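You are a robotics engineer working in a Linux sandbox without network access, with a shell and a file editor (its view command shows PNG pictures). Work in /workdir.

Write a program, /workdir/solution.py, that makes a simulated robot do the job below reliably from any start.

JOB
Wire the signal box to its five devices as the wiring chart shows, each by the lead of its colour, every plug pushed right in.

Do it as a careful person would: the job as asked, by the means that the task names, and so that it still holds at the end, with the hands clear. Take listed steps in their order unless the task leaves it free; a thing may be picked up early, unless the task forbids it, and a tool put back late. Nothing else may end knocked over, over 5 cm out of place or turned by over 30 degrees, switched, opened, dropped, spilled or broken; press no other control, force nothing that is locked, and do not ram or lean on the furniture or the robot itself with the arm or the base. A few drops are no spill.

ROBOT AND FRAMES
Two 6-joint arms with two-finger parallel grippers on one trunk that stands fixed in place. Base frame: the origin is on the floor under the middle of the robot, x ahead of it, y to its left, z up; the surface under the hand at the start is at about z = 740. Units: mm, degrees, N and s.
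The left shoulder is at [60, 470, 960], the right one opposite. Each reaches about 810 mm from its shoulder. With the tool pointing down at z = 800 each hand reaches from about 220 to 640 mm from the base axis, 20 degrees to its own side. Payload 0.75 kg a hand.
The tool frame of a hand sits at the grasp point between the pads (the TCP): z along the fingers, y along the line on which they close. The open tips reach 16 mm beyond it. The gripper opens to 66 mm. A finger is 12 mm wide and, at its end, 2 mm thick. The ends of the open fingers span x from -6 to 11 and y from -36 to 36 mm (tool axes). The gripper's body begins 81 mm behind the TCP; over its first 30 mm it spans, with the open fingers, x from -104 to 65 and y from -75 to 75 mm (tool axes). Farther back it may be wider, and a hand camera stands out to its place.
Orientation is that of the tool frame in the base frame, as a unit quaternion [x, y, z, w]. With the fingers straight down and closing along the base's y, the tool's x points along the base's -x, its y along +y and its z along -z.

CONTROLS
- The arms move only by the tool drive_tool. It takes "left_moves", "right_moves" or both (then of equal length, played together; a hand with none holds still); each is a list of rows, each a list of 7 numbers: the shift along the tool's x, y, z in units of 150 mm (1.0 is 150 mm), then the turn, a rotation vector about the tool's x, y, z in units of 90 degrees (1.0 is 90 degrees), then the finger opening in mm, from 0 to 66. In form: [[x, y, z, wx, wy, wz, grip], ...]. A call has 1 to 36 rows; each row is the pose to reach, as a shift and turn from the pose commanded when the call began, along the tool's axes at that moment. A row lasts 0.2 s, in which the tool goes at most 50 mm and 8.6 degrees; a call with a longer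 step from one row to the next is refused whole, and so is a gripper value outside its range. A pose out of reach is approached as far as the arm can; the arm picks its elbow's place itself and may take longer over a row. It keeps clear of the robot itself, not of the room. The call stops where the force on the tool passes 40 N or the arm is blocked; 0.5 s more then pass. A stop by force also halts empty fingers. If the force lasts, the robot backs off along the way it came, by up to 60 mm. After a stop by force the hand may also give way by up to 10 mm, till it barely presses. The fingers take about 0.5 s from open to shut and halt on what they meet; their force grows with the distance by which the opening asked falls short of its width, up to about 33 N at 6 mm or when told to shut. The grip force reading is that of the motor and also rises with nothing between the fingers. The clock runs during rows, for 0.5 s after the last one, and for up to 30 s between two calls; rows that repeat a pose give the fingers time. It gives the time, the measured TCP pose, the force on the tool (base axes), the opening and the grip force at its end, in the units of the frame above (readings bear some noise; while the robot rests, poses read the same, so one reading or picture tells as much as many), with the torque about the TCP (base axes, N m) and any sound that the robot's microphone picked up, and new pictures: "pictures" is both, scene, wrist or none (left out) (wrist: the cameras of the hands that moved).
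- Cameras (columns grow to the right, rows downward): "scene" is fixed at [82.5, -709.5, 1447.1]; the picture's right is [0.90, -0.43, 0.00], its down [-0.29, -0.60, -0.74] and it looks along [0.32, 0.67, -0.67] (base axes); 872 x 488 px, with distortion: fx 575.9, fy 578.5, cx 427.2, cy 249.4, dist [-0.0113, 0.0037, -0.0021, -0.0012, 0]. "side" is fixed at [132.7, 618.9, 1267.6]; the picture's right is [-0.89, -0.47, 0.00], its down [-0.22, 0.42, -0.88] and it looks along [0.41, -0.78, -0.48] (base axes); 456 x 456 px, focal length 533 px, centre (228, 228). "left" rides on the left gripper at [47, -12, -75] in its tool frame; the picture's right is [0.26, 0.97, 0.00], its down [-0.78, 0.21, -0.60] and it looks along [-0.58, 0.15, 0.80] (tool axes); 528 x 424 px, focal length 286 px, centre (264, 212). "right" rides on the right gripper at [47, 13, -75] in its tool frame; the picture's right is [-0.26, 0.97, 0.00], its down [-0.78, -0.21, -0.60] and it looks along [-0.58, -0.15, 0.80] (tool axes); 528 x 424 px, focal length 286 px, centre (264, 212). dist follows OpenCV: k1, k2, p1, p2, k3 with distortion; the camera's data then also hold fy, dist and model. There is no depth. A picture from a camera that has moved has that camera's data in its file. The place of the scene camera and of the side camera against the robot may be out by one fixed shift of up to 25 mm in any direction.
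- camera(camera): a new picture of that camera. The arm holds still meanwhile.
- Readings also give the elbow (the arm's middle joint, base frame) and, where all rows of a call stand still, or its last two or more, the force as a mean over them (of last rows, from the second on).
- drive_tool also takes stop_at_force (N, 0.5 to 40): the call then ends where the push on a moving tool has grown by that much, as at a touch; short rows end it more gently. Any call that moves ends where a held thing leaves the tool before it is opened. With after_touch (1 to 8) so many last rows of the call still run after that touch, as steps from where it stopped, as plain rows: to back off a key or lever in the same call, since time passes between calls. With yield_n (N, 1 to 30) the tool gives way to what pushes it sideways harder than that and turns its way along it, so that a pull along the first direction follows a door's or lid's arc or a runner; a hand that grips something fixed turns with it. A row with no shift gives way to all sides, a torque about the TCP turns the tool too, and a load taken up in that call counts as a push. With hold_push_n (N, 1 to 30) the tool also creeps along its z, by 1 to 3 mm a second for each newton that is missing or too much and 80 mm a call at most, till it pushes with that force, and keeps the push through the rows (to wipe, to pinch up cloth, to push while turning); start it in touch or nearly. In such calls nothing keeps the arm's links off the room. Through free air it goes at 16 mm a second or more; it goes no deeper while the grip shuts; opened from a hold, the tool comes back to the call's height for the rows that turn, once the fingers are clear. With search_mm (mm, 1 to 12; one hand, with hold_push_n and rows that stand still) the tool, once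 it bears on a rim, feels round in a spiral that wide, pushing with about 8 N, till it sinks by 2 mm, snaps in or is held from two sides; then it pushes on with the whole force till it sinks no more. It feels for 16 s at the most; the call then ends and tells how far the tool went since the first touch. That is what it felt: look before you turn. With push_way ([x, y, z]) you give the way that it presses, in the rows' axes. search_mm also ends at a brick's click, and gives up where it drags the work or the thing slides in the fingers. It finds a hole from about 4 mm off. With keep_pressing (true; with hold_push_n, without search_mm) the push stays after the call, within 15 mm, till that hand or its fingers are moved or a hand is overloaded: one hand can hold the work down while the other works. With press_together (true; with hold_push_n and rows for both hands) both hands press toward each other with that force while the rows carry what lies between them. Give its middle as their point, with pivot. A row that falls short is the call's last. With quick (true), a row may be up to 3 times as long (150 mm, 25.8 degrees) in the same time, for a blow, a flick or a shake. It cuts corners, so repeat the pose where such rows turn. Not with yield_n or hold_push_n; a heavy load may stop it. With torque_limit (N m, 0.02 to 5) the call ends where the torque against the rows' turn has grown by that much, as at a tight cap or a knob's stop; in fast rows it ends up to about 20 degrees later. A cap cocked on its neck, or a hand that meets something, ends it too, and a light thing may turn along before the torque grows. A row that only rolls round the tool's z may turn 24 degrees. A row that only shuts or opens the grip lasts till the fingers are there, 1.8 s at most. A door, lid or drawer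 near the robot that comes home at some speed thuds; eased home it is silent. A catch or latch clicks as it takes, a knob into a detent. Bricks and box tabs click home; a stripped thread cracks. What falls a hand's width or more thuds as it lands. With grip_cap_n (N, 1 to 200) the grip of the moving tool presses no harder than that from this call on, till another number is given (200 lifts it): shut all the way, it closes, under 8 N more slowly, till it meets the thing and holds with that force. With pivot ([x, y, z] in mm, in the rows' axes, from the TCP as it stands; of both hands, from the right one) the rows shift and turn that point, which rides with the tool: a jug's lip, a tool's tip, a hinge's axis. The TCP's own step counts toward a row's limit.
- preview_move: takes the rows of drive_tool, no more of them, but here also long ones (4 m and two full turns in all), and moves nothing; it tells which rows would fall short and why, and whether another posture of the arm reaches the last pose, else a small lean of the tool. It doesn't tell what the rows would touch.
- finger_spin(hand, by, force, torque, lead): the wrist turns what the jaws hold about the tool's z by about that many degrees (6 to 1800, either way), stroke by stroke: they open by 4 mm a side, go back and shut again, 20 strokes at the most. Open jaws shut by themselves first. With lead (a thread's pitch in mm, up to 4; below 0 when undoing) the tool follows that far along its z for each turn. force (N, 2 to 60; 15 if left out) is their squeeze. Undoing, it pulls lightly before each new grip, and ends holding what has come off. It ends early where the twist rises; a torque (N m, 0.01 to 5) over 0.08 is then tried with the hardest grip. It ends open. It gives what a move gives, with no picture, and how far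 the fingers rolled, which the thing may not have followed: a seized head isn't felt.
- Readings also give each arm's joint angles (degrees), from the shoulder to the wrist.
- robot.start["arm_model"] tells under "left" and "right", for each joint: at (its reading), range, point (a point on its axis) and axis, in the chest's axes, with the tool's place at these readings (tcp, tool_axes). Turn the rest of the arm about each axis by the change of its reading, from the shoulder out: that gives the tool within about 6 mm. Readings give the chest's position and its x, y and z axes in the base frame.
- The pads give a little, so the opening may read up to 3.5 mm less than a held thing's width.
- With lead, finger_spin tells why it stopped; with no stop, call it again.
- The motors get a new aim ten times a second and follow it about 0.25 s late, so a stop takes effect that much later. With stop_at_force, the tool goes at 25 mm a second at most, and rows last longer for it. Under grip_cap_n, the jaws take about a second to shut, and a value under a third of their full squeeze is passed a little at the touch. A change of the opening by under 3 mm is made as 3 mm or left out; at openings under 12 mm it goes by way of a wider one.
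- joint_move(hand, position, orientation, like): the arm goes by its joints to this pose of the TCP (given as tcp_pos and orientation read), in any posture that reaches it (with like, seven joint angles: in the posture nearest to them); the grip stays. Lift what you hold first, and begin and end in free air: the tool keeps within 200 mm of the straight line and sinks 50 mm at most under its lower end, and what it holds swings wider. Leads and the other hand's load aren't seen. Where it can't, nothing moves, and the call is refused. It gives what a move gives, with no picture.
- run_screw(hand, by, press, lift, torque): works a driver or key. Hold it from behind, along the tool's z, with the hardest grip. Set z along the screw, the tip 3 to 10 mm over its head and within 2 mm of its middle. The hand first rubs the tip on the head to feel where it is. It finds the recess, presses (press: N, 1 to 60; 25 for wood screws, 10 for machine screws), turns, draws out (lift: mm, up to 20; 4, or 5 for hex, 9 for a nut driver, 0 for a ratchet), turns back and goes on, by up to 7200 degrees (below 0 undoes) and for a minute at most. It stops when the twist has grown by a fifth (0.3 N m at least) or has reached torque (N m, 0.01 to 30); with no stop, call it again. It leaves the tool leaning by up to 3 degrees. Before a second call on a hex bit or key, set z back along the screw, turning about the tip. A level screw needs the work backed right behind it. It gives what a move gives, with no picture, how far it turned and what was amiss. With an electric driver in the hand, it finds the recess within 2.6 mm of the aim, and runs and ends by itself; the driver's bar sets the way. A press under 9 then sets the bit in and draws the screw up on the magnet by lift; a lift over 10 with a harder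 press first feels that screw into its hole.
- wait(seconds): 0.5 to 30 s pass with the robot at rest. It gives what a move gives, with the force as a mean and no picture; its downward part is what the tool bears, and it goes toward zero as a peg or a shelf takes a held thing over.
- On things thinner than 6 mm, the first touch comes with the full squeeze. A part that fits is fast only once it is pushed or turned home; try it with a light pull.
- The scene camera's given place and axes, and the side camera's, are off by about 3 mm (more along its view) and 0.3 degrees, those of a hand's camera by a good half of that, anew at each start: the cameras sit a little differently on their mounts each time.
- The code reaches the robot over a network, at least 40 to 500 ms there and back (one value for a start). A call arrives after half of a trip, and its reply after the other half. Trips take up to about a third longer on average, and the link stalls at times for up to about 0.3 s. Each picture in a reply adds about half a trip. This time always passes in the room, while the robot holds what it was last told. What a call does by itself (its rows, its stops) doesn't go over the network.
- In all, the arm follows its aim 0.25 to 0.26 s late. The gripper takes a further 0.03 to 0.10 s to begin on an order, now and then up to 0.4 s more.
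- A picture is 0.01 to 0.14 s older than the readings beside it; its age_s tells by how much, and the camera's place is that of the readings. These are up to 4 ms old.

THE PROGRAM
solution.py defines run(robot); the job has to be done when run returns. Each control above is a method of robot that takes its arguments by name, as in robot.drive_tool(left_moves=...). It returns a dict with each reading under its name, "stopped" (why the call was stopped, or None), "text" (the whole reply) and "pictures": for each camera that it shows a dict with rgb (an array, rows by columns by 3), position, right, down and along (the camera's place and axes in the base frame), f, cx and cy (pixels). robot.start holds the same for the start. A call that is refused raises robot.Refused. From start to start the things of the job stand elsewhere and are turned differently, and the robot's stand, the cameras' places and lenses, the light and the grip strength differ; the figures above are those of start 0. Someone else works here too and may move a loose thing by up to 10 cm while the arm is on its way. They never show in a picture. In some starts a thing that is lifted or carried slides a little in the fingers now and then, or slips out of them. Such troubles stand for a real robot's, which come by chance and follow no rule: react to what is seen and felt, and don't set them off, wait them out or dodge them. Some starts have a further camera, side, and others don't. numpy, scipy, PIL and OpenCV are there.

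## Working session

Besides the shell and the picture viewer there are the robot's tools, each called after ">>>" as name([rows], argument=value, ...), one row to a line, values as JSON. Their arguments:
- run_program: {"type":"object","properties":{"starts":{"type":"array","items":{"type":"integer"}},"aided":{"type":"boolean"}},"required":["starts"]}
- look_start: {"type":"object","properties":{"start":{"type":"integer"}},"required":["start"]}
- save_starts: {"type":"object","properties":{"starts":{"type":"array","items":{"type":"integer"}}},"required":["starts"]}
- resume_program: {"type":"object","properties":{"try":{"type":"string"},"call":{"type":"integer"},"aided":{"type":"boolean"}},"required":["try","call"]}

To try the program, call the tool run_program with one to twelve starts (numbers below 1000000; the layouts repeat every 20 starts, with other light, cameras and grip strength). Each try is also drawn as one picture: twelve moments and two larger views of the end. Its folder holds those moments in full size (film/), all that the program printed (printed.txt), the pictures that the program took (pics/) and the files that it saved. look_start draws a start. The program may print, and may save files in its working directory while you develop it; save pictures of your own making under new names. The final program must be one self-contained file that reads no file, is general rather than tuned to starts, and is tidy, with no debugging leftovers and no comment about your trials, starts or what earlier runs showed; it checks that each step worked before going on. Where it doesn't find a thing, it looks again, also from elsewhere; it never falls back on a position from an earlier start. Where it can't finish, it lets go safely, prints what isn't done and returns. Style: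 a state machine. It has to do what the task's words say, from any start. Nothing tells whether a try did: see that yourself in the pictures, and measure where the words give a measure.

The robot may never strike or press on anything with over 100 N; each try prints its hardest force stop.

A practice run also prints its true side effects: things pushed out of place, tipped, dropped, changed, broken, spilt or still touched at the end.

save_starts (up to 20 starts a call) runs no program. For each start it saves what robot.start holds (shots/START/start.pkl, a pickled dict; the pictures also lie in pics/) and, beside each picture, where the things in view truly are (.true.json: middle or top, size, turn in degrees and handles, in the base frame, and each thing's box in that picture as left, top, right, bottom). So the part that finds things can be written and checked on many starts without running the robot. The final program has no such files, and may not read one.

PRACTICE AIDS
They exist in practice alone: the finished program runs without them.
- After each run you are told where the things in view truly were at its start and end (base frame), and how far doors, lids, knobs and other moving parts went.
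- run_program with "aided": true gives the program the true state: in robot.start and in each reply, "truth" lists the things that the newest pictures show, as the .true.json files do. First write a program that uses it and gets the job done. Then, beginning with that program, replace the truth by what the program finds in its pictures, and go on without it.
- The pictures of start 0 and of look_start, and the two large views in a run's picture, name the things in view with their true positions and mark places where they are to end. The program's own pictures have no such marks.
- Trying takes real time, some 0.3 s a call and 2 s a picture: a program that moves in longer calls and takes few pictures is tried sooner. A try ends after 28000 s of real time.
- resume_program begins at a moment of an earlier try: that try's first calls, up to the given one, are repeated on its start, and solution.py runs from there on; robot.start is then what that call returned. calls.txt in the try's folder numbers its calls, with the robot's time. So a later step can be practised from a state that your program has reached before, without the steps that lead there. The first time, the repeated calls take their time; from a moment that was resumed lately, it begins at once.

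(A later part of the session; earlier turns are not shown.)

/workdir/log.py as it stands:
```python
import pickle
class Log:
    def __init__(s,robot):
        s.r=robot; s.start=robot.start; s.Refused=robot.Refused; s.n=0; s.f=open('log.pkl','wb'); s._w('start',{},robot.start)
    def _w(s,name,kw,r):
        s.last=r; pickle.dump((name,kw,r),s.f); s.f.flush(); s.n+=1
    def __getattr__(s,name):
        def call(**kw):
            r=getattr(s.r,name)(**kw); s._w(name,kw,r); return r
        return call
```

```bash
cd /workdir; wc -l src/*.py; cat mk.sh; python odd.py 019
```

```text
  150 src/a_head.py
  251 src/b_row.py
  318 src/c_plug.py
   46 src/d_chart.py
  108 src/e_arm.py
  538 src/f_job.py
 1411 total
#!/bin/sh
cd /workdir; if [ "$1" = final ]; then cat src/*.py > solution.py; else cat src/*.py log.py dev.py $1 > solution.py; fi; python -m py_compile solution.py && wc -l solution.py
== 019_start20
  ok  37 r  yellow->3  pinch [ 0  0  0  0] w 14.9 [-0.0, -15.0, -1.4] feel 7
 66 l approach 2c > plan green->1 [ 509 166] -4 own 0.96 pinch [ 0 0 8 0]
 66 l plan 0c > grasp tilt 20 where -9.5 roll -20.0
 75 l grasp 9c > carry w 14.9
 78 l aim 2c > feel hole [ 0. 0.] held [-9.8 0.9 16.4] [-0. -0.7 -0.2]
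120 l feel 42c > aim tip [ 1.4 0.2 1.9] F [ -4. -10. -4.6] snap False
123 l aim 3c > feel hole [ 0. 0.] held [-10.1 1.1 16.9] [ 0. -0.6 0.1]
196 l feel 73c > push tip [ 5.9 -3.5 -0.5] F [-11.9 0.4 -1.4] snap False
200 l push 4c > release tip [13.1 -4.2 -0.8] F [-29.9 12. 1.7] snap True
312 r approach 1c > choose 
365 r approach 1c > plan orange->LAMP [ 515 -221] -1 own 0.99 pinch [ 0 0 0 0]
365 r plan 0c > grasp tilt 20 where -45.0 spot [ 460. -250.] -16
376 r grasp 11c > lay_down w 2.6
410 r choose 0c > inspect 
419 l inspect 9c > regrasp 
426 l regrasp 7c > push w 15.2
427 l push 1c > release tip [10.7 -6.2 2.1] F [-22.4 5. 3.7] snap True
431 l choose 0c > inspect 
 gap 1 1.1
434 l inspect 3c > regrasp 
441 l regrasp 7c > push w 15.2
447 l push 6c > release tip [10.3 -7. 2.1] F [-12.4 -13.8 -6.1] snap False
451 l choose 0c > inspect 
462 r inspect 11c > None 
END ['1', '2', '3', '4', '5', 'AIR', 'CHUCK', 'DOOR', 'LAMP', 'STOP']
== 019_start21
 36 r approach 1c > choose 
116 r approach 1c > choose 
143 l approach 2c > choose 
144 l approach 1c > plan green->1 [ 409 103] -11 own 0.94 CROSSED pinch [ 61 53 55 52]
144 l plan 0c > tug 
156 l tug 12c > let_go at [ 308.5 122.7 748. ] w 5.0
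161 l approach 1c > plan yellow->3 [ 424 23] -21 own 0.99 pinch [ 0 0 0 0]
161 l plan 0c > grasp tilt 20 where -9.5 spot [400. -30.] -34
167 l grasp 6c > let_go w 25.9
171 l choose 0c > search 3
172 l search 1c > choose 
173 l approach 1c > plan yellow->3 [ 424 22] -21 own 0.99 pinch [ 0 0 0 0]
173 l plan 0c > grasp tilt 20 where -9.5 spot [400. -30.] -34
179 l grasp 6c > let_go w 25.9
185 r approach 2c > plan blue->2 [ 486 -263] -17 own 0.98 pinch [ 0 0 0 0]
185 r plan 0c > grasp tilt 20 where -31.0 spot [ 430. -160.] 27
196 r grasp 11c > lay_down w 2.2
== 019_start22
  ok  89 l  yellow->DOOR  pinch [ 0  0  1  0] w 14.8 [-0.0, -13.2, 1.4] feel 6
143 r approach 2c > plan orange->LAMP [ 487 -191] 26 own 0.99 pinch [ 0 52 36 29]
143 r plan 0c > grasp tilt 20 where -9.5 roll 0.0
152 r grasp 9c > carry w 14.8
155 r aim 2c > put_aside hole [ 0. -0.2] held [-2.5 1. -1.6] [ -0. -23.4 5.3]
157 r put_aside 2c > lay_down 
159 lay_down TROUBLE Trouble('the right arm was stopped in row 4 (right hand): the force on the tool passed its limit at 41 N (the readings are from a
160 r recover 1c > put_aside 
162 r put_aside 2c > lay_down 
164 lay_down TROUBLE Trouble('the right arm was stopped in row 4 (right hand): the force on the tool passed its limit at 40 N (the readings are from a
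165 r recover 1c > let_go 
169 r choose 0c > search 2
180 l search 11c > choose 
209 r approach 1c > choose 
235 r approach 0c > tug 
236 r tug 1c > choose 
236 r choose 0c > search AIR
247 l search 11c > choose 
247 l choose 0c > peer blue->AIR [ 514 -352] -10 own 0.51 UNSURE CROSSED pinch [ 40 275 6 183]
250 r peer 3c > choose 
251 r approach 1c > plan blue->2 [ 516 -329] -20 own 0.72 CROSSED pinch [ 42 179 16 96]
251 r plan 0c > grasp tilt 30 where -9.5 spot [ 380. -400.] -34
261 r grasp 10c > lay_down w 14.8
305 r approach 1c > choose 
305 r choose 0c > search LAMP
306 r search 1c > choose 
307 r approach 1c > plan blue->AIR [ 398 -325] -77 own 0.93 pinch [ 14 81 38 115]
307 r plan 0c > grasp tilt 20 where -9.5 roll 0.0
314 r grasp 7c > let_go w 21.3
319 r approach 1c > plan orange->LAMP [ 419 -226] 73 own 0.85 CROSSED pinch [ 51 51 104 43]
319 r plan 0c > tug 
331 r tug 12c > let_go at [ 411.8 -268. 748. ] w 3.4
336 r approach 1c > plan blue->AIR [ 395 -338] -84 own 0.98 pinch [ 14 16 1 26]
336 r plan 0c > grasp tilt 20 where 7.5 spot [ 370. -380.] -34
345 r grasp 9c > lay_down w 15.2
380 r approach 1c > choose 
380 r choose 0c > search LAMP
389 l search 9c > choose 
389 l choose 0c > choose 
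389 l choose 0c > search LAMP
391 r search 2c > choose 
392 r approach 1c > plan orange->LAMP [ 376 -240] 1 own 0.99 CROSSED pinch [ 38 0 40 2]
392 r plan 0c > grasp tilt 20 where -31.0 spot [ 350. -170.] 27
403 r grasp 11c > lay_down w 2.7
412 r approach 1c > plan orange->LAMP [ 359 -178] 45 own 0.99 pinch [ 14 50 28 52]
412 r plan 0c > grasp tilt 20 where -9.5 roll 0.0
422 r grasp 10c > carry w 14.8
425 r aim 2c > put_aside hole [ 0.1 -0.1] held [-4.3 0.3 13.7] [-0. 15.3 0.8]
427 r put_aside 2c > lay_down 
  ok 436 r  orange->LAMP  pinch [ 14   2   0   9] w 14.8 [-0.0, 11.8, 0.3] feel 12
469 r choose 0c > inspect 
480 l inspect 11c > None 
END ['1', '2', '3', '4', '5', 'AIR', 'CHUCK', 'DOOR', 'LAMP', 'STOP']
== 019_start23
 10 r approach 1c > plan orange->5 [ 427 -112] 26 own 0.99 AHEAD pinch [ 0 0 0 0]
 10 r plan 0c > grasp tilt 20 where -9.5 spot [400. -80.] 34
 19 r grasp 9c > lay_down w 14.9
  ok  28 r  blue->2  pinch [ 0  0  0  0] w 14.9 [0.0, -7.1, 0.5] feel 6
135 r approach 1c > choose 
136 r approach 1c > plan red->STOP [ 469 -457] -58 own 0.97 pinch [ 0 0 0 0]
136 r plan 0c > grasp tilt 20 where -9.5 roll 0.0
145 r grasp 9c > carry w 14.9
148 r aim 2c > put_aside hole [ 0. -0.1] held [-13.8 0.3 13.1] [ 0. -7.2 -0.2]
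150 r put_aside 2c > lay_down 
211 l approach 1c > choose 
== 019_start24
 88 r approach 1c > plan red->4 [ 479 -347] 8 own 0.98 AHEAD pinch [ 0 0 0 0]
 88 r plan 0c > grasp tilt 20 where -9.5 spot [ 450. -400.] -12
 97 r grasp 9c > lay_down w 14.9
106 r approach 1c > choose 
247 l approach 1c > choose 
275 r approach 2c > choose 
  ok 276 r  blue->2  pinch [  0   1   0  20] w 14.9 [-0.0, 0.3, 1.8] feel 37
334 r choose 0c > inspect 
338 r inspect 4c > regrasp 
345 r regrasp 7c > push w 14.9
346 r push 1c > release tip [10.6 0.7 -0.2] F [-26.1 -4.1 3.3] snap True
350 r choose 0c > inspect 
361 l inspect 11c > None 
END ['1', '2', '3', '4', '5', 'AIR', 'CHUCK', 'DOOR', 'LAMP', 'STOP']
== 019_start25
 45 r approach 1c > plan orange->LAMP [ 495 -196] 33 own 0.98 AHEAD pinch [ 0 1 2 0]
 45 r plan 0c > grasp tilt 20 where -9.5 spot [380. -90.] 34
 54 r grasp 9c > lay_down w 14.8
116 r approach 1c > choose 
144 l approach 2c > plan yellow->3 [455 -14] -29 own 0.99 pinch [ 0 0 0 0]
144 l plan 0c > grasp tilt 20 where -9.5 spot [410. -40.] -34
153 l grasp 9c > lay_down w 14.8
188 r approach 2c > plan orange->5 [390 -77] 43 own 0.97 pinch [ 0 1 4 74]
188 r plan 0c > grasp tilt 20 where -9.5 roll 0.0
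197 r grasp 9c > carry w 15.2
== 019_start27
 88 r approach 1c > choose 
 88 r choose 0c > search 2
 89 r search 1c > choose 
 90 r approach 1c > plan orange->5 [453 -72] 59 own 0.99 AHEAD pinch [ 0 0 0 0]
 90 r plan 0c > grasp tilt 20 where -9.5 spot [400. -70.] 34
 99 r grasp 9c > lay_down w 15.0
292 l choose 0c > inspect 
303 r inspect 11c > None 
END ['1', '2', '3', '4', '5', 'AIR', 'CHUCK', 'DOOR', 'LAMP', 'STOP']
== 019_start29
 8 r choose 0c > peer yellow->3 [386 -46] -24 own 0.47 UNSURE CROSSED pinch [ 1 0 64 0]
 10 r peer 2c > choose 
 11 r approach 1c > plan blue->AIR [ 446 -248] 34 own 0.97 pinch [ 0 0 0 0]
 11 r plan 0c > grasp tilt 20 where -9.5 roll 0.0
 20 r grasp 9c > carry w 14.7
 23 r aim 2c > put_aside hole [-0.5 0.5] held [-13.4 0. 16.5] [ 0. -8.2 0.6]
 25 r put_aside 2c > lay_down 
 62 l approach 2c > plan green->1 [ 468 112] -11 own 0.95 AHEAD pinch [ 0 0 0 0]
 62 l plan 0c > grasp tilt 20 where -9.5 spot [ 460. 70.] -26
 71 l grasp 9c > lay_down w 15.0
  ok  80 l  green->CHUCK  pinch [ 0  0  0  0] w 15.0 [0.0, -8.4, 0.5] feel 6
213 r approach 1c > choose 
240 r approach 1c > choose 
270 l approach 2c > plan green->1 [ 509 50] 10 own 0.95 pinch [ 0 0 19 0]
270 l plan 0c > grasp tilt 20 where -31.0 spot [ 460. 0.] -10
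281 l grasp 11c > lay_down w 2.7
318 r approach 1c > choose 
  ok 319 r  blue->2  pinch [ 14  45   0  44] w 15.0 [0.0, -1.6, 0.4] feel 6
346 r choose 0c > inspect 
357 l inspect 11c > None 
END ['1', '2', '3', '4', '5', 'AIR', 'CHUCK', 'DOOR', 'LAMP', 'STOP']
== 019_start31
 10 r approach 1c > plan orange->LAMP [ 442 -157] -7 own 0.99 AHEAD pinch [ 0 0 0 0]
 10 r plan 0c > grasp tilt 20 where -9.5 spot [ 410. -120.] 7
 19 r grasp 9c > lay_down w 14.8
105 r approach 1c > choose 
105 r choose 0c > peer blue->2 [ 510 -255] -20 own 0.56 UNSURE pinch [ 10 0 50 0]
107 r peer 2c > choose 
189 l approach 2c > plan green->1 [ 412 125] -3 own 0.96 pinch [ 0 0 0 0]
189 l plan 0c > grasp tilt 20 where -9.5 roll -20.0
198 l grasp 9c > carry w 14.8
201 l aim 2c > feel hole [ 0.1 -0.2] held [-10.4 4.2 18.9] [-0. -3.5 0.4]
206 l feel 5c > push tip [ 6.4 0.4 -0.3] F [-5.5 1.1 -0.2] snap False
212 l push 6c > aim tip [ 10.5 1.1 2.1] F [-9.6 11.5 -4.2] snap False
213 aim TROUBLE Trouble('the left arm was stopped in row 4 (left hand): the force on the tool passed its limit at 40 N (the readings are from after th
214 l recover 1c > put_aside 
216 l put_aside 2c > lay_down 
306 r approach 2c > plan blue->2 [ 511 -255] -19 own 0.98 pinch [ 0 0 0 0]
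306 r plan 0c > grasp tilt 20 where -45.0 spot [ 450. -350.] -34
317 r grasp 11c > lay_down w 2.5
  ok 326 r  blue->2  pinch [  1   0  40   0] w 14.8 [-0.0, 6.3, 0.0] feel 6
352 r choose 0c > inspect 
363 l inspect 11c > None 
END ['1', '2', '3', '4', '5', 'AIR', 'CHUCK', 'DOOR', 'LAMP', 'STOP']
== 019_start32
 10 r approach 1c > plan blue->AIR [ 422 -265] 23 own 0.97 pinch [ 0 0 0 0]
 10 r plan 0c > grasp tilt 13 where -9.5 spot [ 450. -210.] 34
 19 r grasp 9c > lay_down w 14.9
 28 r approach 1c > plan orange->5 [452 -85] 15 own 0.99 AHEAD pinch [ 0 0 0 0]
 28 r plan 0c > grasp tilt 20 where -9.5 spot [430. -50.] 29
 37 r grasp 9c > lay_down w 14.9
125 r approach 1c > choose 
178 r approach 1c > choose 
179 r approach 1c > plan orange->5 [459 -83] 64 own 0.98 CROSSED pinch [ 24 0 80 0]
179 r plan 0c > grasp tilt 20 where -31.0 spot [420. -50.] 34
190 r grasp 11c > lay_down w 2.4
335 l choose 0c > inspect 
336 l inspect 1c > regrasp 
343 l regrasp 7c > push w 14.9
344 l push 1c > release tip [10.1 -1.1 -0.2] F [-13.7 -0.5 1.3] snap True
348 l choose 0c > inspect 
359 r inspect 11c > None 
END ['1', '2', '3', '4', '5', 'AIR', 'CHUCK', 'DOOR', 'LAMP', 'STOP']
```

```bash
cd /workdir; cat src/a_head.py src/b_row.py
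```

```text
"""Wires the signal box to its five devices as the wiring chart shows.

The hand cameras find the box, the devices, the chart and the plugs. The lettering and sockets of
the bolted row also serve to calibrate both arms, whose readings are degrees off. Units: mm, degrees, N.
"""
from collections import Counter
from functools import lru_cache

import cv2
import numpy as np
from scipy.optimize import linear_sum_assignment, minimize

X, Y, Z = np.eye(3)
TABLE = 740.0
HUES = {'red': 358, 'orange': 29, 'yellow': 48, 'green': 148, 'blue': 222}
DEVICES = ('DOOR', 'CHUCK', 'AIR', 'LAMP', 'STOP')
PORTS = ('1', '2', '3', '4', '5')
WIDE, NARROW, SHUT = 66.0, 26.0, 0.0     # finger openings


# ------------------------------------------------------------------ geometry

def turn(vector):
    """Rotation matrix of a rotation vector."""
    return cv2.Rodrigues(np.radians(np.asarray(vector, float)))[0]


def turn_vector(matrix):
    return np.degrees(cv2.Rodrigues(matrix)[0].ravel())


def from_quaternion(quaternion):
    v, w = np.array(quaternion[:3], float), quaternion[3]
    size = max(np.linalg.norm(v), 1e-9)
    return turn(v / size * 2 * np.degrees(np.arctan2(size, w)))


def nearest_rotation(matrix):
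    u, _, vt = np.linalg.svd(matrix)
    return u @ vt


def wrap(angle):
    return (angle + 180) % 360 - 180


def hand_axes(heading, tilt):
    """Tool axes with the fingers down, their tips swung forward along the heading by the tilt."""
    return turn(Z * heading) @ turn(Y * (180 - tilt))


class Chain:
    """Kinematics of one arm."""
    JOINTS = [0, 1, 3, 4, 5, 6]

    def __init__(self, start, side):
        model, chest = start['arm_model'][side], np.array(start['chest position'])
        axes = np.array(model['axis'])[self.JOINTS]
        self.axes = axes / np.linalg.norm(axes, axis=1, keepdims=True)
        self.points = np.array(model['point'])[self.JOINTS] + chest
        self.at = np.array(model['at'])[self.JOINTS]
        self.range = np.array(model['range'])[self.JOINTS]
        self.tcp = np.array(model['tcp']) + chest
        self.tool = nearest_rotation(np.array(model['tool_axes']).T)

    def forward(self, q):
        """The tool's place and axes, and each joint's point and axis."""
        R, t, points, axes = np.eye(3), np.zeros(3), np.empty((6, 3)), np.empty((6, 3))
        for i in range(6):
            points[i], axes[i] = R @ self.points[i] + t, R @ self.axes[i]
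            R = R @ turn(self.axes[i] * (q[i] - self.at[i]))
            t = points[i] - R @ self.points[i]
        return R @ self.tcp + t, R @ self.tool, points, axes

    def inverse(self, p, R, q):
        """The joint angles near q that give this pose, or None."""
        q = np.array(q, float)
        for _ in range(60):
            at, axes_now, points, axes = self.forward(q)
            error = np.r_[p - at, 3 * turn_vector(R @ axes_now.T)]
            if np.abs(error).max() < .01:
                return q
            J = np.r_[np.radians(np.cross(axes, at - points)).T, 3 * axes.T]
            step = np.linalg.solve(J.T @ J + 1e-3 * np.eye(6), J.T @ error)
            q += step * min(1, 12 / np.abs(step).max())
        return None


# ------------------------------------------------------------------ pictures

class View:
    """One picture of a hand camera, placed by the arm's calibration."""

    def __init__(self, arm, picture):
        self.arm, self.q, self.rgb = arm, arm.q.copy(), picture['rgb']
        self.gray = cv2.cvtColor(self.rgb, cv2.COLOR_RGB2GRAY).astype(np.float32)
        self.value = self.rgb.max(2).astype(np.float32)
        self.f, self.centre = picture['f'], np.array([picture['cx'], picture['cy']]) - .5
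        p, R = arm.chain.forward(self.q)[:2]
        self.mount_axes = R.T @ nearest_rotation(np.array([picture[k] for k in ('right', 'down', 'along')]).T)
        self.mount = R.T @ (np.array(picture['position']) - p)
        self.sightings = []
        self.place()
        self.split_colours()

    def place(self):
        arm = self.arm
        p, self.hand_axes, points, self.joint_axes = arm.chain.forward(self.q + arm.joint_error)
        self.hand, self.joint_points = p + arm.stand_error, points + arm.stand_error
        self.t = self.hand + self.hand_axes @ (self.mount + arm.mount_error)
        self.R = self.hand_axes @ self.mount_axes @ turn(arm.aim_error)

    def project(self, points):
        d = (np.asarray(points) - self.t) @ self.R
        return self.f * d[..., :2] / np.maximum(d[..., 2:], 1) + self.centre

    def sees(self, point, margin=8):
        u, v = self.project(point)
        h, w = self.gray.shape
        return (point - self.t) @ self.R[:, 2] > 20 and margin < u < w - margin and margin < v < h - margin

    def flatten(self, image, middle, right, down, width, height):
        """The image as it lies on a plane; right and down are the steps of one pixel there."""
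        corner = middle - right * (width - 1) / 2 - down * (height - 1) / 2
        K = np.array([[self.f, 0, self.centre[0]], [0, self.f, self.centre[1]], [0, 0, 1]])
        H = K @ self.R.T @ np.c_[right, down, corner - self.t]
        flat = cv2.warpPerspective(image, H, (width, height), flags=cv2.INTER_LINEAR | cv2.WARP_INVERSE_MAP)
        flat[H[2, 0] * np.arange(width) + H[2, 1] * np.arange(height)[:, None] + H[2, 2] < 10] = 0
        return flat

    def split_colours(self):
        """Sets how far each pixel is of each lead's colour, and how far it is dark like the fingers."""
        rgb = self.rgb.astype(np.float32)
        low = rgb[:rgb.shape[0] // 3].reshape(-1, 3)[::7]
        plain = low[(low.min(1) > .5 * low.max(1)) & (low.max(1) > .6 * np.percentile(low.max(1), 85))]
        table = np.median(plain if len(plain) > 50 else low, axis=0)
        hue, saturation, value = cv2.split(cv2.cvtColor(rgb / np.maximum(table, 1), cv2.COLOR_RGB2HSV))
        hue -= 7 * np.clip((rgb[..., 0] - 240) / 12, 0, 1)     # where red is overexposed, orange looks yellow
        strong = np.clip((saturation - .22) / .26, 0, 1) * np.clip((saturation * value - .05) / .06, 0, 1)
        apart = np.array([np.abs(wrap(hue - h)) for h in HUES.values()])
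        nearest = np.where(apart.min(0) < 35, apart.argmin(0), -1)
        self.tint = {name: strong * (nearest == i) for i, name in enumerate(HUES)}
        self.coloured, self.chroma = sum(self.tint.values()), saturation * value
        self.dark = np.clip((.42 - value) / .12, 0, 1) * (1 - self.coloured)

    def keep_common(self, other):
        """Keeps only colour that another view has at the same pixels: that of a thing in the fingers."""
        self.tint = {name: np.minimum(tint, other.tint[name]) for name, tint in self.tint.items()}


# ------------------------------------------------------------------ lettering

def arc(x, y, rx, ry, first, last):
    a = np.radians(np.linspace(first, last, 16))
    return list(zip(x + rx * np.cos(a), y + ry * np.sin(a)))


CAP = 14.1
STEM = [(2.85, -1), (2.85, 15)]
FONT = {  # a bold sans: each letter as its width and its strokes
    ' ': (5.7, []),
    'A': (14.8, [[(1.6, -1), (7.1, 14), (7.7, 14), (13.1, -1)], [(4, 4.7), (10.8, 4.7)]]),
    'C': (14.8, [arc(7.9, 7.05, 5.55, 6.05, 42, 318)]),
    'D': (14.8, [STEM, [(3, 1.1)] + arc(6.6, 7.05, 5.8, 5.95, -90, 90) + [(3, 13)]]),
    'E': (13.7, [STEM, [(3, 13), (11.3, 13)], [(3, 7.1), (10.7, 7.1)], [(3, 1.1), (11.7, 1.1)]]),
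    'G': (15.9, [arc(8.1, 7.05, 5.75, 6.05, 45, 305) + [(13.2, 3), (13.2, 6.3), (9.4, 6.3)]]),
    'H': (14.8, [STEM, [(11.9, -1), (11.9, 15)], [(3, 7.25), (11.9, 7.25)]]),
    'I': (5.7, [STEM]),
    'K': (14.8, [STEM, [(3.5, 5.6), (13.3, 15)], [(6.6, 8), (13.6, -1)]]),
    'L': (12.5, [STEM, [(3, 1.1), (10.8, 1.1)]]),
    'M': (17.1, [[(2.7, -1), (2.7, 14), (3.7, 14), (8.5, .3), (13.4, 14), (14.4, 14), (14.4, -1)]]),
    'N': (14.8, [[(2.7, -1), (2.7, 14), (3.3, 14), (11.5, 0), (12.1, 0), (12.1, 15)]]),
    'O': (15.9, [arc(7.95, 7.05, 5.65, 6.05, 0, 180), arc(7.95, 7.05, 5.65, 6.05, 180, 360)]),
    'P': (13.7, [STEM, [(3, 6.1)] + arc(7.7, 9.55, 3.8, 3.45, -90, 90) + [(3, 13)]]),
    'R': (14.8, [STEM, [(3, 6.5)] + arc(8.3, 9.75, 3.7, 3.25, -90, 90) + [(3, 13)], [(8.7, 6.2), (13.3, -1)]]),
    'S': (13.7, [arc(6.7, 10.4, 4.2, 2.75, 15, 255) + arc(6.8, 4, 4.6, 3.05, 75, -165)]),
    'T': (12.5, [[(6.25, -1), (6.25, 13)], [(1.4, 13), (11.1, 13)]]),
    'U': (14.8, [[(2.7, 15)] + arc(7.35, 5.4, 4.65, 4.45, 180, 360) + [(12, 15)]]),
    '1': (11.4, [[(2.3, 10.9), (5.9, 13.4), (6.2, 13.4), (6.2, 1)], [(2.4, .9), (9.7, .9)]]),
    '2': (11.4, [arc(5.7, 10.1, 3.3, 3.05, 165, -35) + [(3, 3.4), (1.9, 1.1), (9.5, 1.1)]]),
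    '3': (11.4, [arc(5.6, 10.3, 3.25, 2.85, 160, -100), arc(5.6, 4.15, 3.6, 3.2, 100, -165)]),
    '4': (11.4, [[(8.05, -1), (8.05, 14), (7.4, 14), (1.3, 4.3), (1.3, 3.9), (10.1, 3.9)]]),
    '5': (11.4, [[(8.9, 13), (3, 13), (2.5, 7.3)] + arc(5.7, 4.7, 3.65, 3.75, 125, -155)]),
}


def text_width(text):
    return sum(FONT[c][0] for c in text)


def lettering(text, height, width, step, span=None):
    """Ink picture of a text, or of a span of it, in pixels of the given step."""
    k, pad = 12, 4
    ink = np.zeros((int((CAP + 2 * pad) * k), int((text_width(text) + 2 * pad) * k)), np.uint8)
    for i, c in enumerate(text):
        for stroke in FONT[c][1]:
            for x in pad + text_width(text[:i]) + np.array([-.2, .2]):
                line = np.array([(x + a, pad + CAP - b) for a, b in stroke]) * k - .5
                cv2.polylines(ink, [np.int32(line * 16)], False, 255, int(2.35 * k), cv2.LINE_8, 4)
    ink[:int((pad - .1) * k)] = ink[int((pad + CAP + .1) * k):] = 0
    first, last = span or (0, text_width(text))
    sx, sy = step * k * text_width(text) / width, step * k * CAP / height
    w, h = int((last - first) * k / sx + 2.4 / step), int((height + 3) / step)
    M = np.array([[sx, 0, (pad + (first + last) / 2) * k - .5 - (w - 1) / 2 * sx],
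                  [0, sy, (pad + CAP / 2) * k - .5 - (h - 1) / 2 * sy]])
    ink = cv2.GaussianBlur(ink.astype(np.float32) / 255, (0, 0), .4 * sx)
    return cv2.warpAffine(ink, M, (w, h), flags=cv2.INTER_LINEAR | cv2.WARP_INVERSE_MAP)


def likeness(image, ink):
    """Normalised correlation at each shift; a faint grain keeps blank areas from matching."""
    grain = np.float32(np.add.outer(np.arange(image.shape[0]), np.arange(image.shape[1])) % 2)
    return cv2.matchTemplate(image + 2 * grain, ink, cv2.TM_CCOEFF_NORMED)


# ------------------------------------------------------------------ the box and the devices

UNITS = ('BOX',) + DEVICES
SOCKET_HEIGHT = 42.0
PORT_PITCH = 40.0
DEVICE_LABELS = {  # letter height, width, and whether the letters on the face are light
    'DOOR': (10.2, 45.0, True), 'CHUCK': (9.3, 44.7, True), 'AIR': (11.0, 27.1, False),
    'LAMP': (11.0, 44.0, True), 'STOP': (11.0, 40.8, False)}


class Mark:
    """A socket or a piece of lettering; its offset counts from the middle of its unit's front foot."""

    def __init__(self, unit, offset, ink, step, on_top=False, socket=None, weight=1):
        self.unit, self.offset, self.ink, self.step = unit, np.array(offset, float), np.float32(ink), step
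        self.down, self.normal = (-X, Z) if on_top else (-Z, -X)
        self.socket, self.weight = socket, weight

    def scores(self, view, place, across, upward):
        """How well it matches at each shift from the place."""
        h, w = self.ink.shape
        flat = view.flatten(view.value if self.socket else view.gray, place, -Y * self.step, self.down * self.step,
                            w + 2 * int(across / self.step), h + 2 * int(upward / self.step))
        blur = max(.6, .8 * np.linalg.norm(place - view.t) / view.f / self.step)
        ink = cv2.GaussianBlur(self.ink, (0, 0), blur, borderType=cv2.BORDER_REPLICATE)
        return likeness(flat, ink)

    def best(self, scores, view, place):
        """The best match's score and pixel."""
        i, j = np.unravel_index(scores.argmax(), scores.shape)
        rows, columns = scores.shape
        if not (0 < i < rows - 1 and 0 < j < columns - 1):
            return 0, None
        di, dj = (.5 * (a - c) / min(a - 2 * b + c, -1e-9) for a, b, c in (scores[i - 1:i + 2, j], scores[i, j - 1:j + 2]))
        shift = -Y * (j + dj - columns // 2) + self.down * (i + di - rows // 2)
        return scores[i, j], view.project(place + self.step * shift)


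def make_marks(step, by_letter):
    marks = []

    def text(unit, words, offset, height, width, light=False, on_top=False):
        whole = text_width(words)
        spans = [(text_width(words[:i]), text_width(words[:i + 1])) for i, c in enumerate(words) if c != ' ']
        for span in spans if by_letter else [(0, whole)]:
            ink = lettering(words, height, width, step, span) * (1 if light else -1)
            middle = offset - Y * (sum(span) - whole) / 2 * width / whole
            marks.append(Mark(unit, middle, ink, step, on_top, weight=min(len(words), 3)))

    def socket(unit, name, y):
        n = int(8.5 / step)
        radius = np.hypot(*np.mgrid[-n:n + 1, -n:n + 1]) * step
        hole, rim = (np.clip((r - radius) / step + .5, 0, 1) for r in (5.05, 5.9))
        ink = rim - hole if unit == 'LAMP' else -hole
        marks.append(Mark(unit, (0, y, SOCKET_HEIGHT), ink, step, socket=name))

    for name, (height, width, light) in DEVICE_LABELS.items():
        socket(name, name, 0)
        text(name, name, np.array([0, .2, 15.3]), height, width, light)
        if by_letter:
            text(name, name, np.array([12.7, .2, 70.3]), height, width, on_top=True)
    for i, port in enumerate(PORTS):
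        y = PORT_PITCH * (2 - i)
        socket('BOX', port, y)
        text('BOX', port, np.array([0, y + .15, 64.4]), 13.4, 11)
        if by_letter:
            text('BOX', port, np.array([16.3, y + .15, 80.3]), 15.6, 13, on_top=True)
    text('BOX', 'CELL SIGNALS', np.array([0, .1, 14.15]), 9, 90.3)
    return marks


class Row:
    """Where the box and the devices stand, fitted together with the errors of both arms."""
    ARM_SPREAD = np.r_[2, 1.5, 1.5, 5, 2, 5, [2] * 3, [.2] * 3, [4] * 3]

    def __init__(self, arms):
        self.arms, self.views = arms, []
        self.words, self.letters = make_marks(1., False), make_marks(.35, True)
        self.sockets = {m.socket: m for m in self.letters if m.socket}
        self.face, self.y = None, {}

    def place(self, mark):
        return np.array([self.face, self.y[mark.unit], TABLE]) + mark.offset

    def socket(self, name):
        return self.place(self.sockets[name])

    def socket_seen(self, name, view):
        """The socket's place as this view alone shows it."""
        for mark, pixel in view.sightings:
            if mark.socket == name:
                ray = view.R @ np.r_[pixel - view.centre, view.f]
                return view.t + ray * (self.face - view.t[0]) / ray[0]
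        return self.socket(name)

    def search(self, view, calibrated=False):
        """Looks for the units anywhere ahead."""
        R, t, best = view.R, view.t, None
        for roll in [0] if calibrated else (-8, -4, 0, 4, 8):
            view.R, view.t = turn(X * roll) @ R, view.hand + turn(X * roll) @ (t - view.hand)
            for face in [self.face] if calibrated else view.hand[0] + np.arange(80, 281, 25):
                foot = np.array([face, view.t[1], TABLE])
                scores = [m.scores(view, foot + m.offset, 220, 35) for m in self.words]
                votes = {unit: cv2.blur(sum(m.weight * cv2.dilate(np.clip(s - .5, 0, 1), np.ones((5, 5)))
                                            for m, s in zip(self.words, scores) if m.unit == unit), (5, 5))
                         for unit in UNITS}
                total = cv2.dilate(np.array([v.max(1) for v in votes.values()]), np.ones((1, 7))).sum(0)
                if best is None or total.max() > best[0]:
                    best = total.max(), total.argmax(), foot, scores, votes, view.R, view.t
        _, level, foot, scores, votes, view.R, view.t = best
        rows, columns = np.indices(scores[0].shape)
        for unit, vote in votes.items():
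            i, j = np.unravel_index(np.where(np.abs(rows - level) < 7, vote, 0).argmax(), vote.shape)
            if vote[i, j] < (2 if unit == 'BOX' else .9):
                continue
            near = np.hypot(rows - i, columns - j) < 7
            for mark, score in zip(self.words, scores):
                if mark.unit == unit:
                    match, pixel = mark.best(np.where(near, score, score - 1), view, foot + mark.offset)
                    if match > .65:
                        view.sightings.append((mark, pixel))
            self.y.setdefault(unit, foot[1] - (j - vote.shape[1] // 2))
            self.face = self.face or foot[0]
        view.place()
        if view not in self.views:
            self.views.append(view)

    def measure(self, view, reach=4.):
        """Finds the single letters and sockets near where they are expected."""
        view.sightings = []
        for mark in self.letters:
            if mark.unit not in self.y:
                continue
            place = self.place(mark)
            distance = np.linalg.norm(view.t - place)
            if view.sees(place) and distance < 400 and (view.t - place) @ mark.normal > .35 * distance:
                match, pixel = mark.best(mark.scores(view, place, reach, reach), view, place)
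                if match > .72:
                    view.sightings.append((mark, pixel))
        if view not in self.views:
            self.views.append(view)

    def misses(self, view):
        """How many pixels each sighting lies off."""
        return np.array([np.linalg.norm(view.project(self.place(m)) - pixel) for m, pixel in view.sightings])

    def adjust(self, noises):
        """Robust Gauss-Newton steps over all sightings, one for each pixel noise given."""
        size = len(self.ARM_SPREAD)
        for noise in noises:
            prior = np.r_[np.tile(self.ARM_SPREAD ** -2., 2), np.full(1 + len(UNITS), 1e-4)]
            A, b = np.diag(prior), -prior * np.r_[self.arms[0].errors, self.arms[1].errors, np.zeros(1 + len(UNITS))]
            for view in (v for v in self.views if v.sightings):
                P = np.array([self.place(m) for m, _ in view.sightings])
                d, n, first = (P - view.t) @ view.R, len(P), size * self.arms.index(view.arm)
                moves = np.zeros((n, len(b), 3))
                moves[:, first:first + size] = np.concatenate([
                    -np.radians(np.cross(view.joint_axes, P[:, None] - view.joint_points)) @ view.R,
                    np.tile(-view.hand_axes.T @ view.R, (n, 1, 1)),
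                    np.radians(np.cross(d[:, None], np.eye(3))),
                    np.tile(-view.R, (n, 1, 1))], axis=1)
                moves[:, 2 * size] = X @ view.R
                moves[range(n), [2 * size + 1 + UNITS.index(m.unit) for m, _ in view.sightings]] = Y @ view.R
                depth = d[:, None, 2:]
                J = view.f * (moves[..., :2] - moves[..., 2:] * d[:, None, :2] / depth) / depth
                error = np.array([pixel for _, pixel in view.sightings]) - view.project(P)
                weight = 1 / (noise ** 2 + (error ** 2).sum(1) / 4)
                A += np.einsum('n,nik,njk->ij', weight, J, J, optimize=True)
                b += np.einsum('n,nik,nk->i', weight, J, error)
            step = np.linalg.solve(A, b)
            for i, arm in enumerate(self.arms):
                arm.errors += step[i * size:(i + 1) * size]
            self.face += step[2 * size]
            for unit in self.y:
                self.y[unit] += step[2 * size + 1 + UNITS.index(unit)]
            for view in self.views:
                view.place()

    def calibrate(self):
        self.adjust((30, 15, 8, 4, 2, 1.5, 1.5))
        for reach in (4., 2.5):
            for view in self.views:
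                self.measure(view, reach)
            self.adjust((2, 1, .5, .5))
```

```bash
cd /workdir; cat src/c_plug.py src/d_chart.py
```

```text
# ------------------------------------------------------------------ plugs

PLUG_HALF = 8.0         # half the body's thickness
PLUG_TIP = 22.5         # from the plug's middle to the end of its pin
PIN_LENGTH = 10.0
BODY_MIDDLE = -10.0     # along the plug from its middle
BOOT_END = -33.0
HOLDS = BODY, BOOT, NUT, CABLE = -9.5, -31., 7.5, -45.     # where to grip it
LEAD_LENGTH = 440.0
HARMLESS = .07          # share of a finger's landing place that leads may take
RING = np.array([(np.cos(a), np.sin(a)) for a in np.arange(12) * np.pi / 6])


def rounded_box(first, last, half, radius):
    """Points on the skin of a box with rounded edges."""
    ways = [(np.sin(a), np.cos(a) * c, np.cos(a) * s) for a in np.radians([-90, -60, -30, 0, 30, 60, 90]) for c, s in RING]
    ways, inner = np.round(ways, 6), half - radius
    return np.array([(x, y, z) + radius * w for w in ways
                     for x in (first + radius, last - radius) for y in (-inner, inner) for z in (-inner, inner)
                     if w @ X * (x - (first + last) / 2) >= 0 and w @ Y * y >= 0 and w @ Z * z >= 0])


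def cone(*sections):
    return np.array([(x, r * c, r * s) for x, r in sections for c, s in RING])


RIGID_PARTS = (rounded_box(-22.5, 2.6, PLUG_HALF, 4.4), cone((-22, 5), (BOOT_END, 3)))
COLOURED_PARTS = RIGID_PARTS + (cone((BOOT_END, 2.25), (-37, 2.25)),)
CORD = cone((0, 1.9), (-30, 1.9))


class Plug:
    """A plug's pose: its middle, and its axes with x toward the pin."""

    def __init__(self, colour, middle, axes):
        self.colour, self.middle, self.axes = colour, np.array(middle, float), axes

    @property
    def heading(self):
        return np.degrees(np.arctan2(self.axes[1, 0], self.axes[0, 0]))

    def along(self, distance):
        return self.middle + distance * self.axes[:, 0]

    def within(self, p, R):
        """As seen from a frame."""
        return Plug(self.colour, R.T @ (self.middle - p), R.T @ self.axes)

    def carried(self, p, R):
        """Where it is when the frame that it is given in has this pose."""
        return Plug(self.colour, p + R @ self.middle, R @ self.axes)

    def moved(self, change):
        """Shifted and turned about the body's middle, in its own axes."""
        axes = self.axes @ turn(change[3:])
        return Plug(self.colour, self.along(BODY_MIDDLE) + self.axes @ change[:3] - BODY_MIDDLE * axes[:, 0], axes)


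def descend(cost, x, steps):
    """A least cost near x."""
    return minimize(cost, x, method='Nelder-Mead', options={
        'initial_simplex': x + np.r_[[0 * x], np.diag(steps)], 'xatol': .01, 'fatol': .25, 'maxfev': 300}).x


class Patch:
    """The piece of a picture around a plug, in which its outline is fitted to its colour.

    covered tells how far fingers and other leads may be taken to lie before the plug.
    """

    def __init__(self, view, plug, covered=.8):
        self.view = view
        middle = plug.along(BODY_MIDDLE)
        self.scale = ((middle - view.t) @ view.R[:, 2]) / view.f * 3
        self.size = 270
        self.corner = view.project(middle) - self.size / 2 / self.scale
        M = np.c_[np.eye(2) / self.scale, self.corner]

        def cut(image, border):
            return cv2.warpAffine(image, M, (self.size,) * 2, flags=cv2.INTER_LINEAR | cv2.WARP_INVERSE_MAP, borderValue=border)
        self.own = cut(view.tint[plug.colour], 0)
        self.coloured = cut(view.coloured, 0)
        self.hidden = cut(view.dark + view.coloured - view.tint[plug.colour], 1)
        chroma, core = cut(view.chroma, 0), cv2.erode(self.own, np.ones((9, 9)))
        full = cv2.GaussianBlur(chroma * core, (0, 0), 4) / np.maximum(cv2.GaussianBlur(core, (0, 0), 4), 1e-4)
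        share = np.minimum(chroma / np.maximum(full, .02), 4 * self.own).clip(0, 1)
        self.gain = np.float32(2 * share - 1 + covered * self.hidden)

    def outline(self, plug, parts):
        mask = np.zeros((self.size,) * 2, np.uint8)
        for part in parts:
            pixels = (self.view.project(plug.middle + part @ plug.axes.T) - self.corner) * self.scale
            cv2.fillConvexPoly(mask, cv2.convexHull(np.int32(pixels * 16)), 1, cv2.LINE_8, 4)
        return mask

    def score(self, plug, parts=COLOURED_PARTS):
        """Square millimetres of the plug's colour within its outline, less those of the background."""
        mask = self.outline(plug, parts)
        return cv2.mean(self.gain, mask)[0] * cv2.countNonZero(mask) / 9

    def fit(self, plug, spreads):
        """The best pose near the given one; spreads tells how far each shift and turn may be off."""
        spreads = np.array(spreads, float)
        free = np.eye(6)[spreads > 0] * spreads
        steps = np.minimum(1, np.array([2, 2, 2, 8, 8, 8])[spreads > 0] / spreads[spreads > 0])
        x = np.zeros(len(free))
        for size in (1, .5):
            x = descend(lambda x: 3 * x @ x - self.score(plug.moved(x @ free)), x, size * steps)
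        return plug.moved(x @ free)

    def fit_held(self, plug, rolls):
        """The pose of a plug in the fingers, its roll aside. The pitch shows only faintly, so all pitches are weighed."""
        self.gain *= np.hypot(*(np.indices(self.gain.shape) - self.size / 2)) < 78
        parts = max(([part @ turn(X * roll).T for part in RIGID_PARTS] for roll in rolls), key=lambda p: self.score(plug, p))

        def change(x, pitch):
            return np.r_[x[:3] * (4, 2, 3), 0, pitch, 4 * x[3]]

        def cost(x, pitch):
            cord = CORD @ turn((0, 20 * x[4], 25 * x[5])).T + BOOT_END * X
            return x @ x - self.score(plug.moved(change(x, pitch)), parts + [cord])
        steps = np.array([.2, .25, .25, .3, .3, .25])
        fits = {0: descend(lambda x: cost(x, 0), np.zeros(6), 2 * steps)}
        for pitch in sorted(range(-24, 31, 3), key=abs):
            fits[pitch] = descend(lambda x: cost(x, pitch), fits[pitch - 3 * np.sign(pitch)], steps)
        costs = np.array([cost(x, pitch) for pitch, x in fits.items()])
        weights = np.exp((costs.min() - costs) / .5) * (.2 + np.exp(-np.array(list(fits)) ** 2 / 4.5))
        mean = np.average([change(x, pitch) for pitch, x in fits.items()], axis=0, weights=weights)
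        plug = plug.moved(mean)
        axes = plug.axes @ turn(Y * .35 * max(mean[4], 0))      # seen from behind, a nose droops more than it seems to
        return Plug(plug.colour, plug.along(PLUG_TIP) - PLUG_TIP * axes[:, 0], axes)

    def shares(self, plug):
        """Shares of the outline in the plug's colour and in plain background, and of its rim in that colour."""
        mask = self.outline(plug, COLOURED_PARTS)
        rim = cv2.dilate(mask, np.ones((25, 25))) - cv2.dilate(mask, np.ones((7, 7)))
        own, hidden = cv2.mean(self.own, mask)[0], cv2.mean(self.hidden, mask)[0]
        return own, 1 - own - hidden, cv2.mean(self.own, rim)[0]

    def zone(self, plug, along, across):
        return self.outline(plug, [np.array([(x - .3 * z, y, z) for x in along for y in across for z in (-5, 7)])])

    def crowding(self, plug, where):
        """How much of either finger's landing place, at this distance along the plug, is taken by leads."""
        free = 1 - cv2.dilate(self.outline(plug, COLOURED_PARTS + (cone((-37, 2.25), (-55, 2.25)),)), np.ones((7, 7)))
        return max(cv2.mean(self.coloured, free * self.zone(plug, (where - 7, where + 7), (8 * side, 16 * side)))[0]
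                   for side in (-1, 1))

    def crossing(self, plug, first, last):
        """How much of a stretch of the plug lies under other leads."""
        return cv2.mean(self.coloured - self.own, self.zone(plug, (first, last), (-8, 8)))[0]


class Find(Plug):
    """A plug on the table, with what one view tells about it."""

    def __init__(self, plug, patch):
        super().__init__(plug.colour, plug.middle, plug.axes)
        self.view = patch.view
        self.own, bare, spill = patch.shares(plug)
        self.sure = self.own > .6 and bare < .27 and spill < .2
        self.likely = self.sure or self.own > .25 and bare < .15
        self.crossed = patch.crossing(plug, -22, 26) > .04
        self.pinching = {where: patch.crowding(plug, where) + 2 * patch.crossing(plug, where - 7, where + 7)
                         for where in HOLDS}
        if not self.crossed:        # the fingers can close over a lead that only lies beside the body
            self.pinching[BODY] = min(self.pinching[BODY], 2 * HARMLESS)


def plugs_on_table(view, colour, face):
    """The plugs of a colour that lie in view, before the row's face."""
    size, level = 500, TABLE + PLUG_HALF
    middle = np.array([face - size / 2 - 8, view.t[1], level])
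    flat = view.flatten(view.tint[colour], middle, X, Y, size, size)
    depth = cv2.distanceTransform(cv2.morphologyEx(np.uint8(flat > .5), cv2.MORPH_CLOSE, np.ones((3, 3))), cv2.DIST_L2, 5)
    depth, found = cv2.GaussianBlur(depth, (0, 0), 1.5), []
    for _ in range(6):
        _, top, _, at = cv2.minMaxLoc(depth)
        if top < 3.6:
            break
        cv2.circle(depth, at, 15, 0, -1)
        body = middle + np.r_[np.array(at) - (size - 1) / 2, 0]
        if np.linalg.norm(body - view.t) > 420 or body[0] - view.t[0] > 2.2 * (view.t[2] - level):
            continue
        guesses = [Plug(colour, body - BODY_MIDDLE * R[:, 0], R) for R in (turn(Z * h) for h in range(0, 360, 20))]
        patch = Patch(view, guesses[0])
        guess = max(guesses, key=patch.score)
        plug = max((patch.fit(guess.moved(np.r_[np.zeros(5), flip]), (8, 8, 0, 0, 0, 30)) for flip in (0, 180)), key=patch.score)
        found.append(Find(plug, patch))
    return [plug for plug in found if plug.likely]


def lead_pieces(view, plug):
    """Follows the lead from a plug; gives each piece as a plug that would be gripped there by its cable."""
    at, heading = plug.along(BOOT_END) * (X + Y) + (TABLE + 3) * Z, plug.heading
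    for _ in range(14):
        ways = {h: turn(Z * h) for h in heading + np.arange(-50, 51, 10)}
        cover = {h: view.flatten(view.tint[plug.colour], at - 8 * R[:, 0], R[:, 0], R[:, 1], 16, 3).mean()
                 for h, R in ways.items()}
        heading = max(ways, key=lambda h: cover[h] - abs(h - heading) / 400)
        at = at - 10 * ways[heading][:, 0]
        if cover[heading] > .6:
            axes = turn(Z * ((heading + 90) % 180 - 90))
            piece = Plug(plug.colour, at + (PLUG_HALF - 3) * Z - CABLE * axes[:, 0], axes)
            yield Find(piece, Patch(view, piece))


class Bench:
    """What lies loose on the table, as last seen."""
    MIDDLE, STEP, SIZE = np.array([380, -120, TABLE + 3]), 2., (181, 501)

    def __init__(self):
        self.plugs = []     # the newest first
        self.leads = np.zeros(self.SIZE[::-1], bool)
        self.bends = {}     # where each lead's bend lay at first

    def note(self, view, face, colours, homes):
        """Takes in a view; plugs are looked for in the given colours, and not at their homes."""
        def flat(image):
            return view.flatten(image, self.MIDDLE, self.STEP * X, self.STEP * Y, *self.SIZE)
        self.leads = np.where(flat(1 - view.dark) > .7, flat(view.coloured) > .3, self.leads)
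        self.plugs = [p for p in self.plugs if p.colour in colours
                      and not (view.sees(p.along(BODY_MIDDLE), 20) and Patch(view, p).shares(p)[1] > .6)]
        for plug in (p for colour in colours for p in plugs_on_table(view, colour, face)):
            body = plug.along(BODY_MIDDLE)
            radius = 16 * view.f / np.linalg.norm(body - view.t)
            if any(np.linalg.norm(view.project(home.along(BODY_MIDDLE)) - view.project(body)) < radius
                   for home in homes if home.colour == plug.colour):
                continue
            twins = [p for p in self.plugs if p.colour == plug.colour and np.linalg.norm(p.along(BODY_MIDDLE) - body) < 14]
            if not any(p.sure > plug.sure or p.view is view and (p.sure, p.own) > (plug.sure, plug.own) for p in twins):
                self.plugs = [plug] + [p for p in self.plugs if p not in twins]
        for colour in colours:
            pair = self.best(colour, 2)
            if len(pair) == 2:
                self.bends.setdefault(colour, np.mean([p.along(-LEAD_LENGTH / 2) for p in pair], axis=0))

    def best(self, colour, number):
        return sorted((p for p in self.plugs if p.colour == colour), key=lambda p: not p.sure)[:number]

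    def forget(self, plug):
        self.plugs = [p for p in self.plugs if p is not plug]

    def spots(self, plug, face, keep_off=()):
        """Poses to lay the plug in, turned as its lead would have it; the free and near ones first."""
        def cell(point):
            return np.round((point - self.MIDDLE)[..., :2] / self.STEP + (np.array(self.SIZE) - 1) / 2).astype(int)
        free = np.uint8(~self.leads)
        for other in self.plugs:
            cv2.line(free, cell(other.along(-20)).tolist(), cell(other.along(18)).tolist(), 0, 8)
        for course in keep_off:
            cv2.polylines(free, [np.int32(cell(course))], False, 0, 12)
        room = cv2.distanceTransform(free, cv2.DIST_L2, 5) * self.STEP
        spots = np.array([(x, y, TABLE + PLUG_HALF) for x in np.arange(350, face - 85, 10) for y in range(-520, 280, 10)])
        drawn = spots - plug.along(-170)
        headings = np.arctan2(drawn[:, 1], drawn[:, 0]).clip(-.6, .6)
        ways = np.c_[np.cos(headings), np.sin(headings), 0 * headings]
        least = np.min([room[tuple(cell(spots + ways * along).T[::-1])] for along in (-25, -10, 5, 20)], axis=0)
        folding = np.maximum(0, 120 - np.linalg.norm(drawn, axis=1))
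        for i in np.argsort(np.linalg.norm(spots - plug.middle, axis=1) + 2 * folding - 12 * np.minimum(least, 28)):
            yield Plug(plug.colour, spots[i], turn(Z * np.degrees(headings[i])))


def overhang(home, point):
    """How far fingers at the point would reach into the room of a plug at its home."""
    return max(0, min(point[0] - home.along(-58)[0], 48 - abs(point[1] - home.middle[1])))


class Sequence:
    """Finds the order of work in which the fewest loose plugs come to lie under leads plugged before them.

    homes and loose give the plug of each socket; done is a frozen set of sockets.
    """

    def __init__(self, homes, loose, bends):
        self.homes, self.loose, self.bends = homes, loose, bends
        self.pairs = {colour: frozenset(s for s in homes if homes[s].colour == colour) for colour in HUES}
        self.threat, self.best = lru_cache(None)(self.threat), lru_cache(None)(self.best)

    def course(self, colour, done):
        """Points along a lead, whose slack stays on the side where its bend lay."""
        ends = [self.homes[s] if s in done else self.loose.get(s, self.homes[s]) for s in self.pairs[colour]]
        first, last = (end.along(-55) for end in ends)
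        middle = (first + last) / 2
        way = self.bends.get(colour, middle) - middle - 100 * X
        apex = min((middle + way * far / np.linalg.norm(way) for far in range(0, 220, 10)),
                   key=lambda p: abs(np.linalg.norm(p - first) + np.linalg.norm(p - last) + 70 - LEAD_LENGTH))
        corners = ends[0].middle, first, apex, last, ends[1].middle
        return np.concatenate([np.linspace(a, b, 20) for a, b in zip(corners, corners[1:])])

    def threat(self, socket, colour, done):
        """How much a lead with these sockets done hinders the plug for the socket."""
        plug, home = self.loose[socket], self.homes[socket]
        threat = sum(min(overhang(self.homes[s], plug.along(BODY)) / 10, 1) for s in done)
        if colour == plug.colour:
            mate, = self.pairs[colour] - {socket}
            if done or mate not in self.loose:
                return threat + .1 * (socket in PORTS)
            beside = self.loose[mate].middle[1]
            return .4 * ((home.middle[1] - beside) * np.sign(beside - plug.middle[1]) > 30)
        if done:
            apart = min(np.linalg.norm((self.course(colour, done) - plug.along(along))[:, :2], axis=1).min()
                        for along in (-25, -10, 5))
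            threat += np.clip((38 - apart) / 28, 0, 1)
        return threat

    def risk(self, socket, done):
        return sum(self.threat(socket, colour, done & pair) for colour, pair in self.pairs.items())

    def after(self, socket, done):
        """The least risk, and its order, of going on with this socket."""
        risk, order = self.best(done | {socket})
        return risk + self.risk(socket, done), (socket,) + order

    def best(self, done):
        return min((self.after(s, done) for s in self.loose if s not in done), default=(0, ()))


# ------------------------------------------------------------------ the chart

def read_chart(view, face, votes):
    """Reads what stands at the two ends of each coloured line; keeps the best match of each pair in votes."""
    middle = np.array([face + 210, view.t[1], TABLE + 160])
    down = turn(Y * 30) @ -Z
    gray = view.flatten(view.gray, middle, -Y, down, 900, 500)
    paper = .6 * np.percentile(view.gray, 95)
    for colour in HUES:
        tint = view.flatten(view.tint[colour], middle, -Y, down, 900, 500)
        count, labels, boxes, _ = cv2.connectedComponentsWithStats(np.uint8(tint > .4))
        for label in (k for k in range(1, count) if boxes[k, 2] > 110 and boxes[k, 3] < .5 * boxes[k, 2]):
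            rows, columns = np.nonzero(labels == label)
            slope = np.degrees(np.arctan(np.polyfit(columns, rows, 1)[0]))
            for names, end, middle_at, width in ((PORTS, columns.min(), -29, 60), (DEVICES, columns.max(), 58, 150)):
                at = float(end), float(rows[np.abs(columns - end) < 6].mean())
                M = cv2.getRotationMatrix2D(at, slope, 1)
                M[:, 2] += np.array([width / 2 - middle_at, 24]) - at
                field = cv2.warpAffine(gray, M, (width, 48))
                for name in names if np.median(field) > paper else ():
                    votes[colour, name] = max(votes.get((colour, name), 0), text_match(field, name.center(3)))


def text_match(field, text):
    best = 0
    for height in np.geomspace(15, 30, 11):
        for stretch in (.92, 1, 1.08):
            ink = cv2.GaussianBlur(lettering(text, height, stretch * height / CAP * text_width(text), 1.), (0, 0), 1)
            if ink.shape[1] < field.shape[1]:
                best = max(best, likeness(field, -ink).max())
    return best


def wiring_from(votes):
    """Each colour's port and device, or None while the chart is not read beyond doubt."""
    wiring = {colour: [] for colour in HUES}
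    for names in (PORTS, DEVICES):
        table = np.array([[votes.get((colour, name), 0) for name in names] for colour in HUES])
        rows, columns = linear_sum_assignment(-table)
        if table[rows, columns].min() < .78 or (table.argmax(1) != columns).any():
            return None
        for colour, column in zip(HUES, columns):
            wiring[colour].append(names[column])
    return wiring
```

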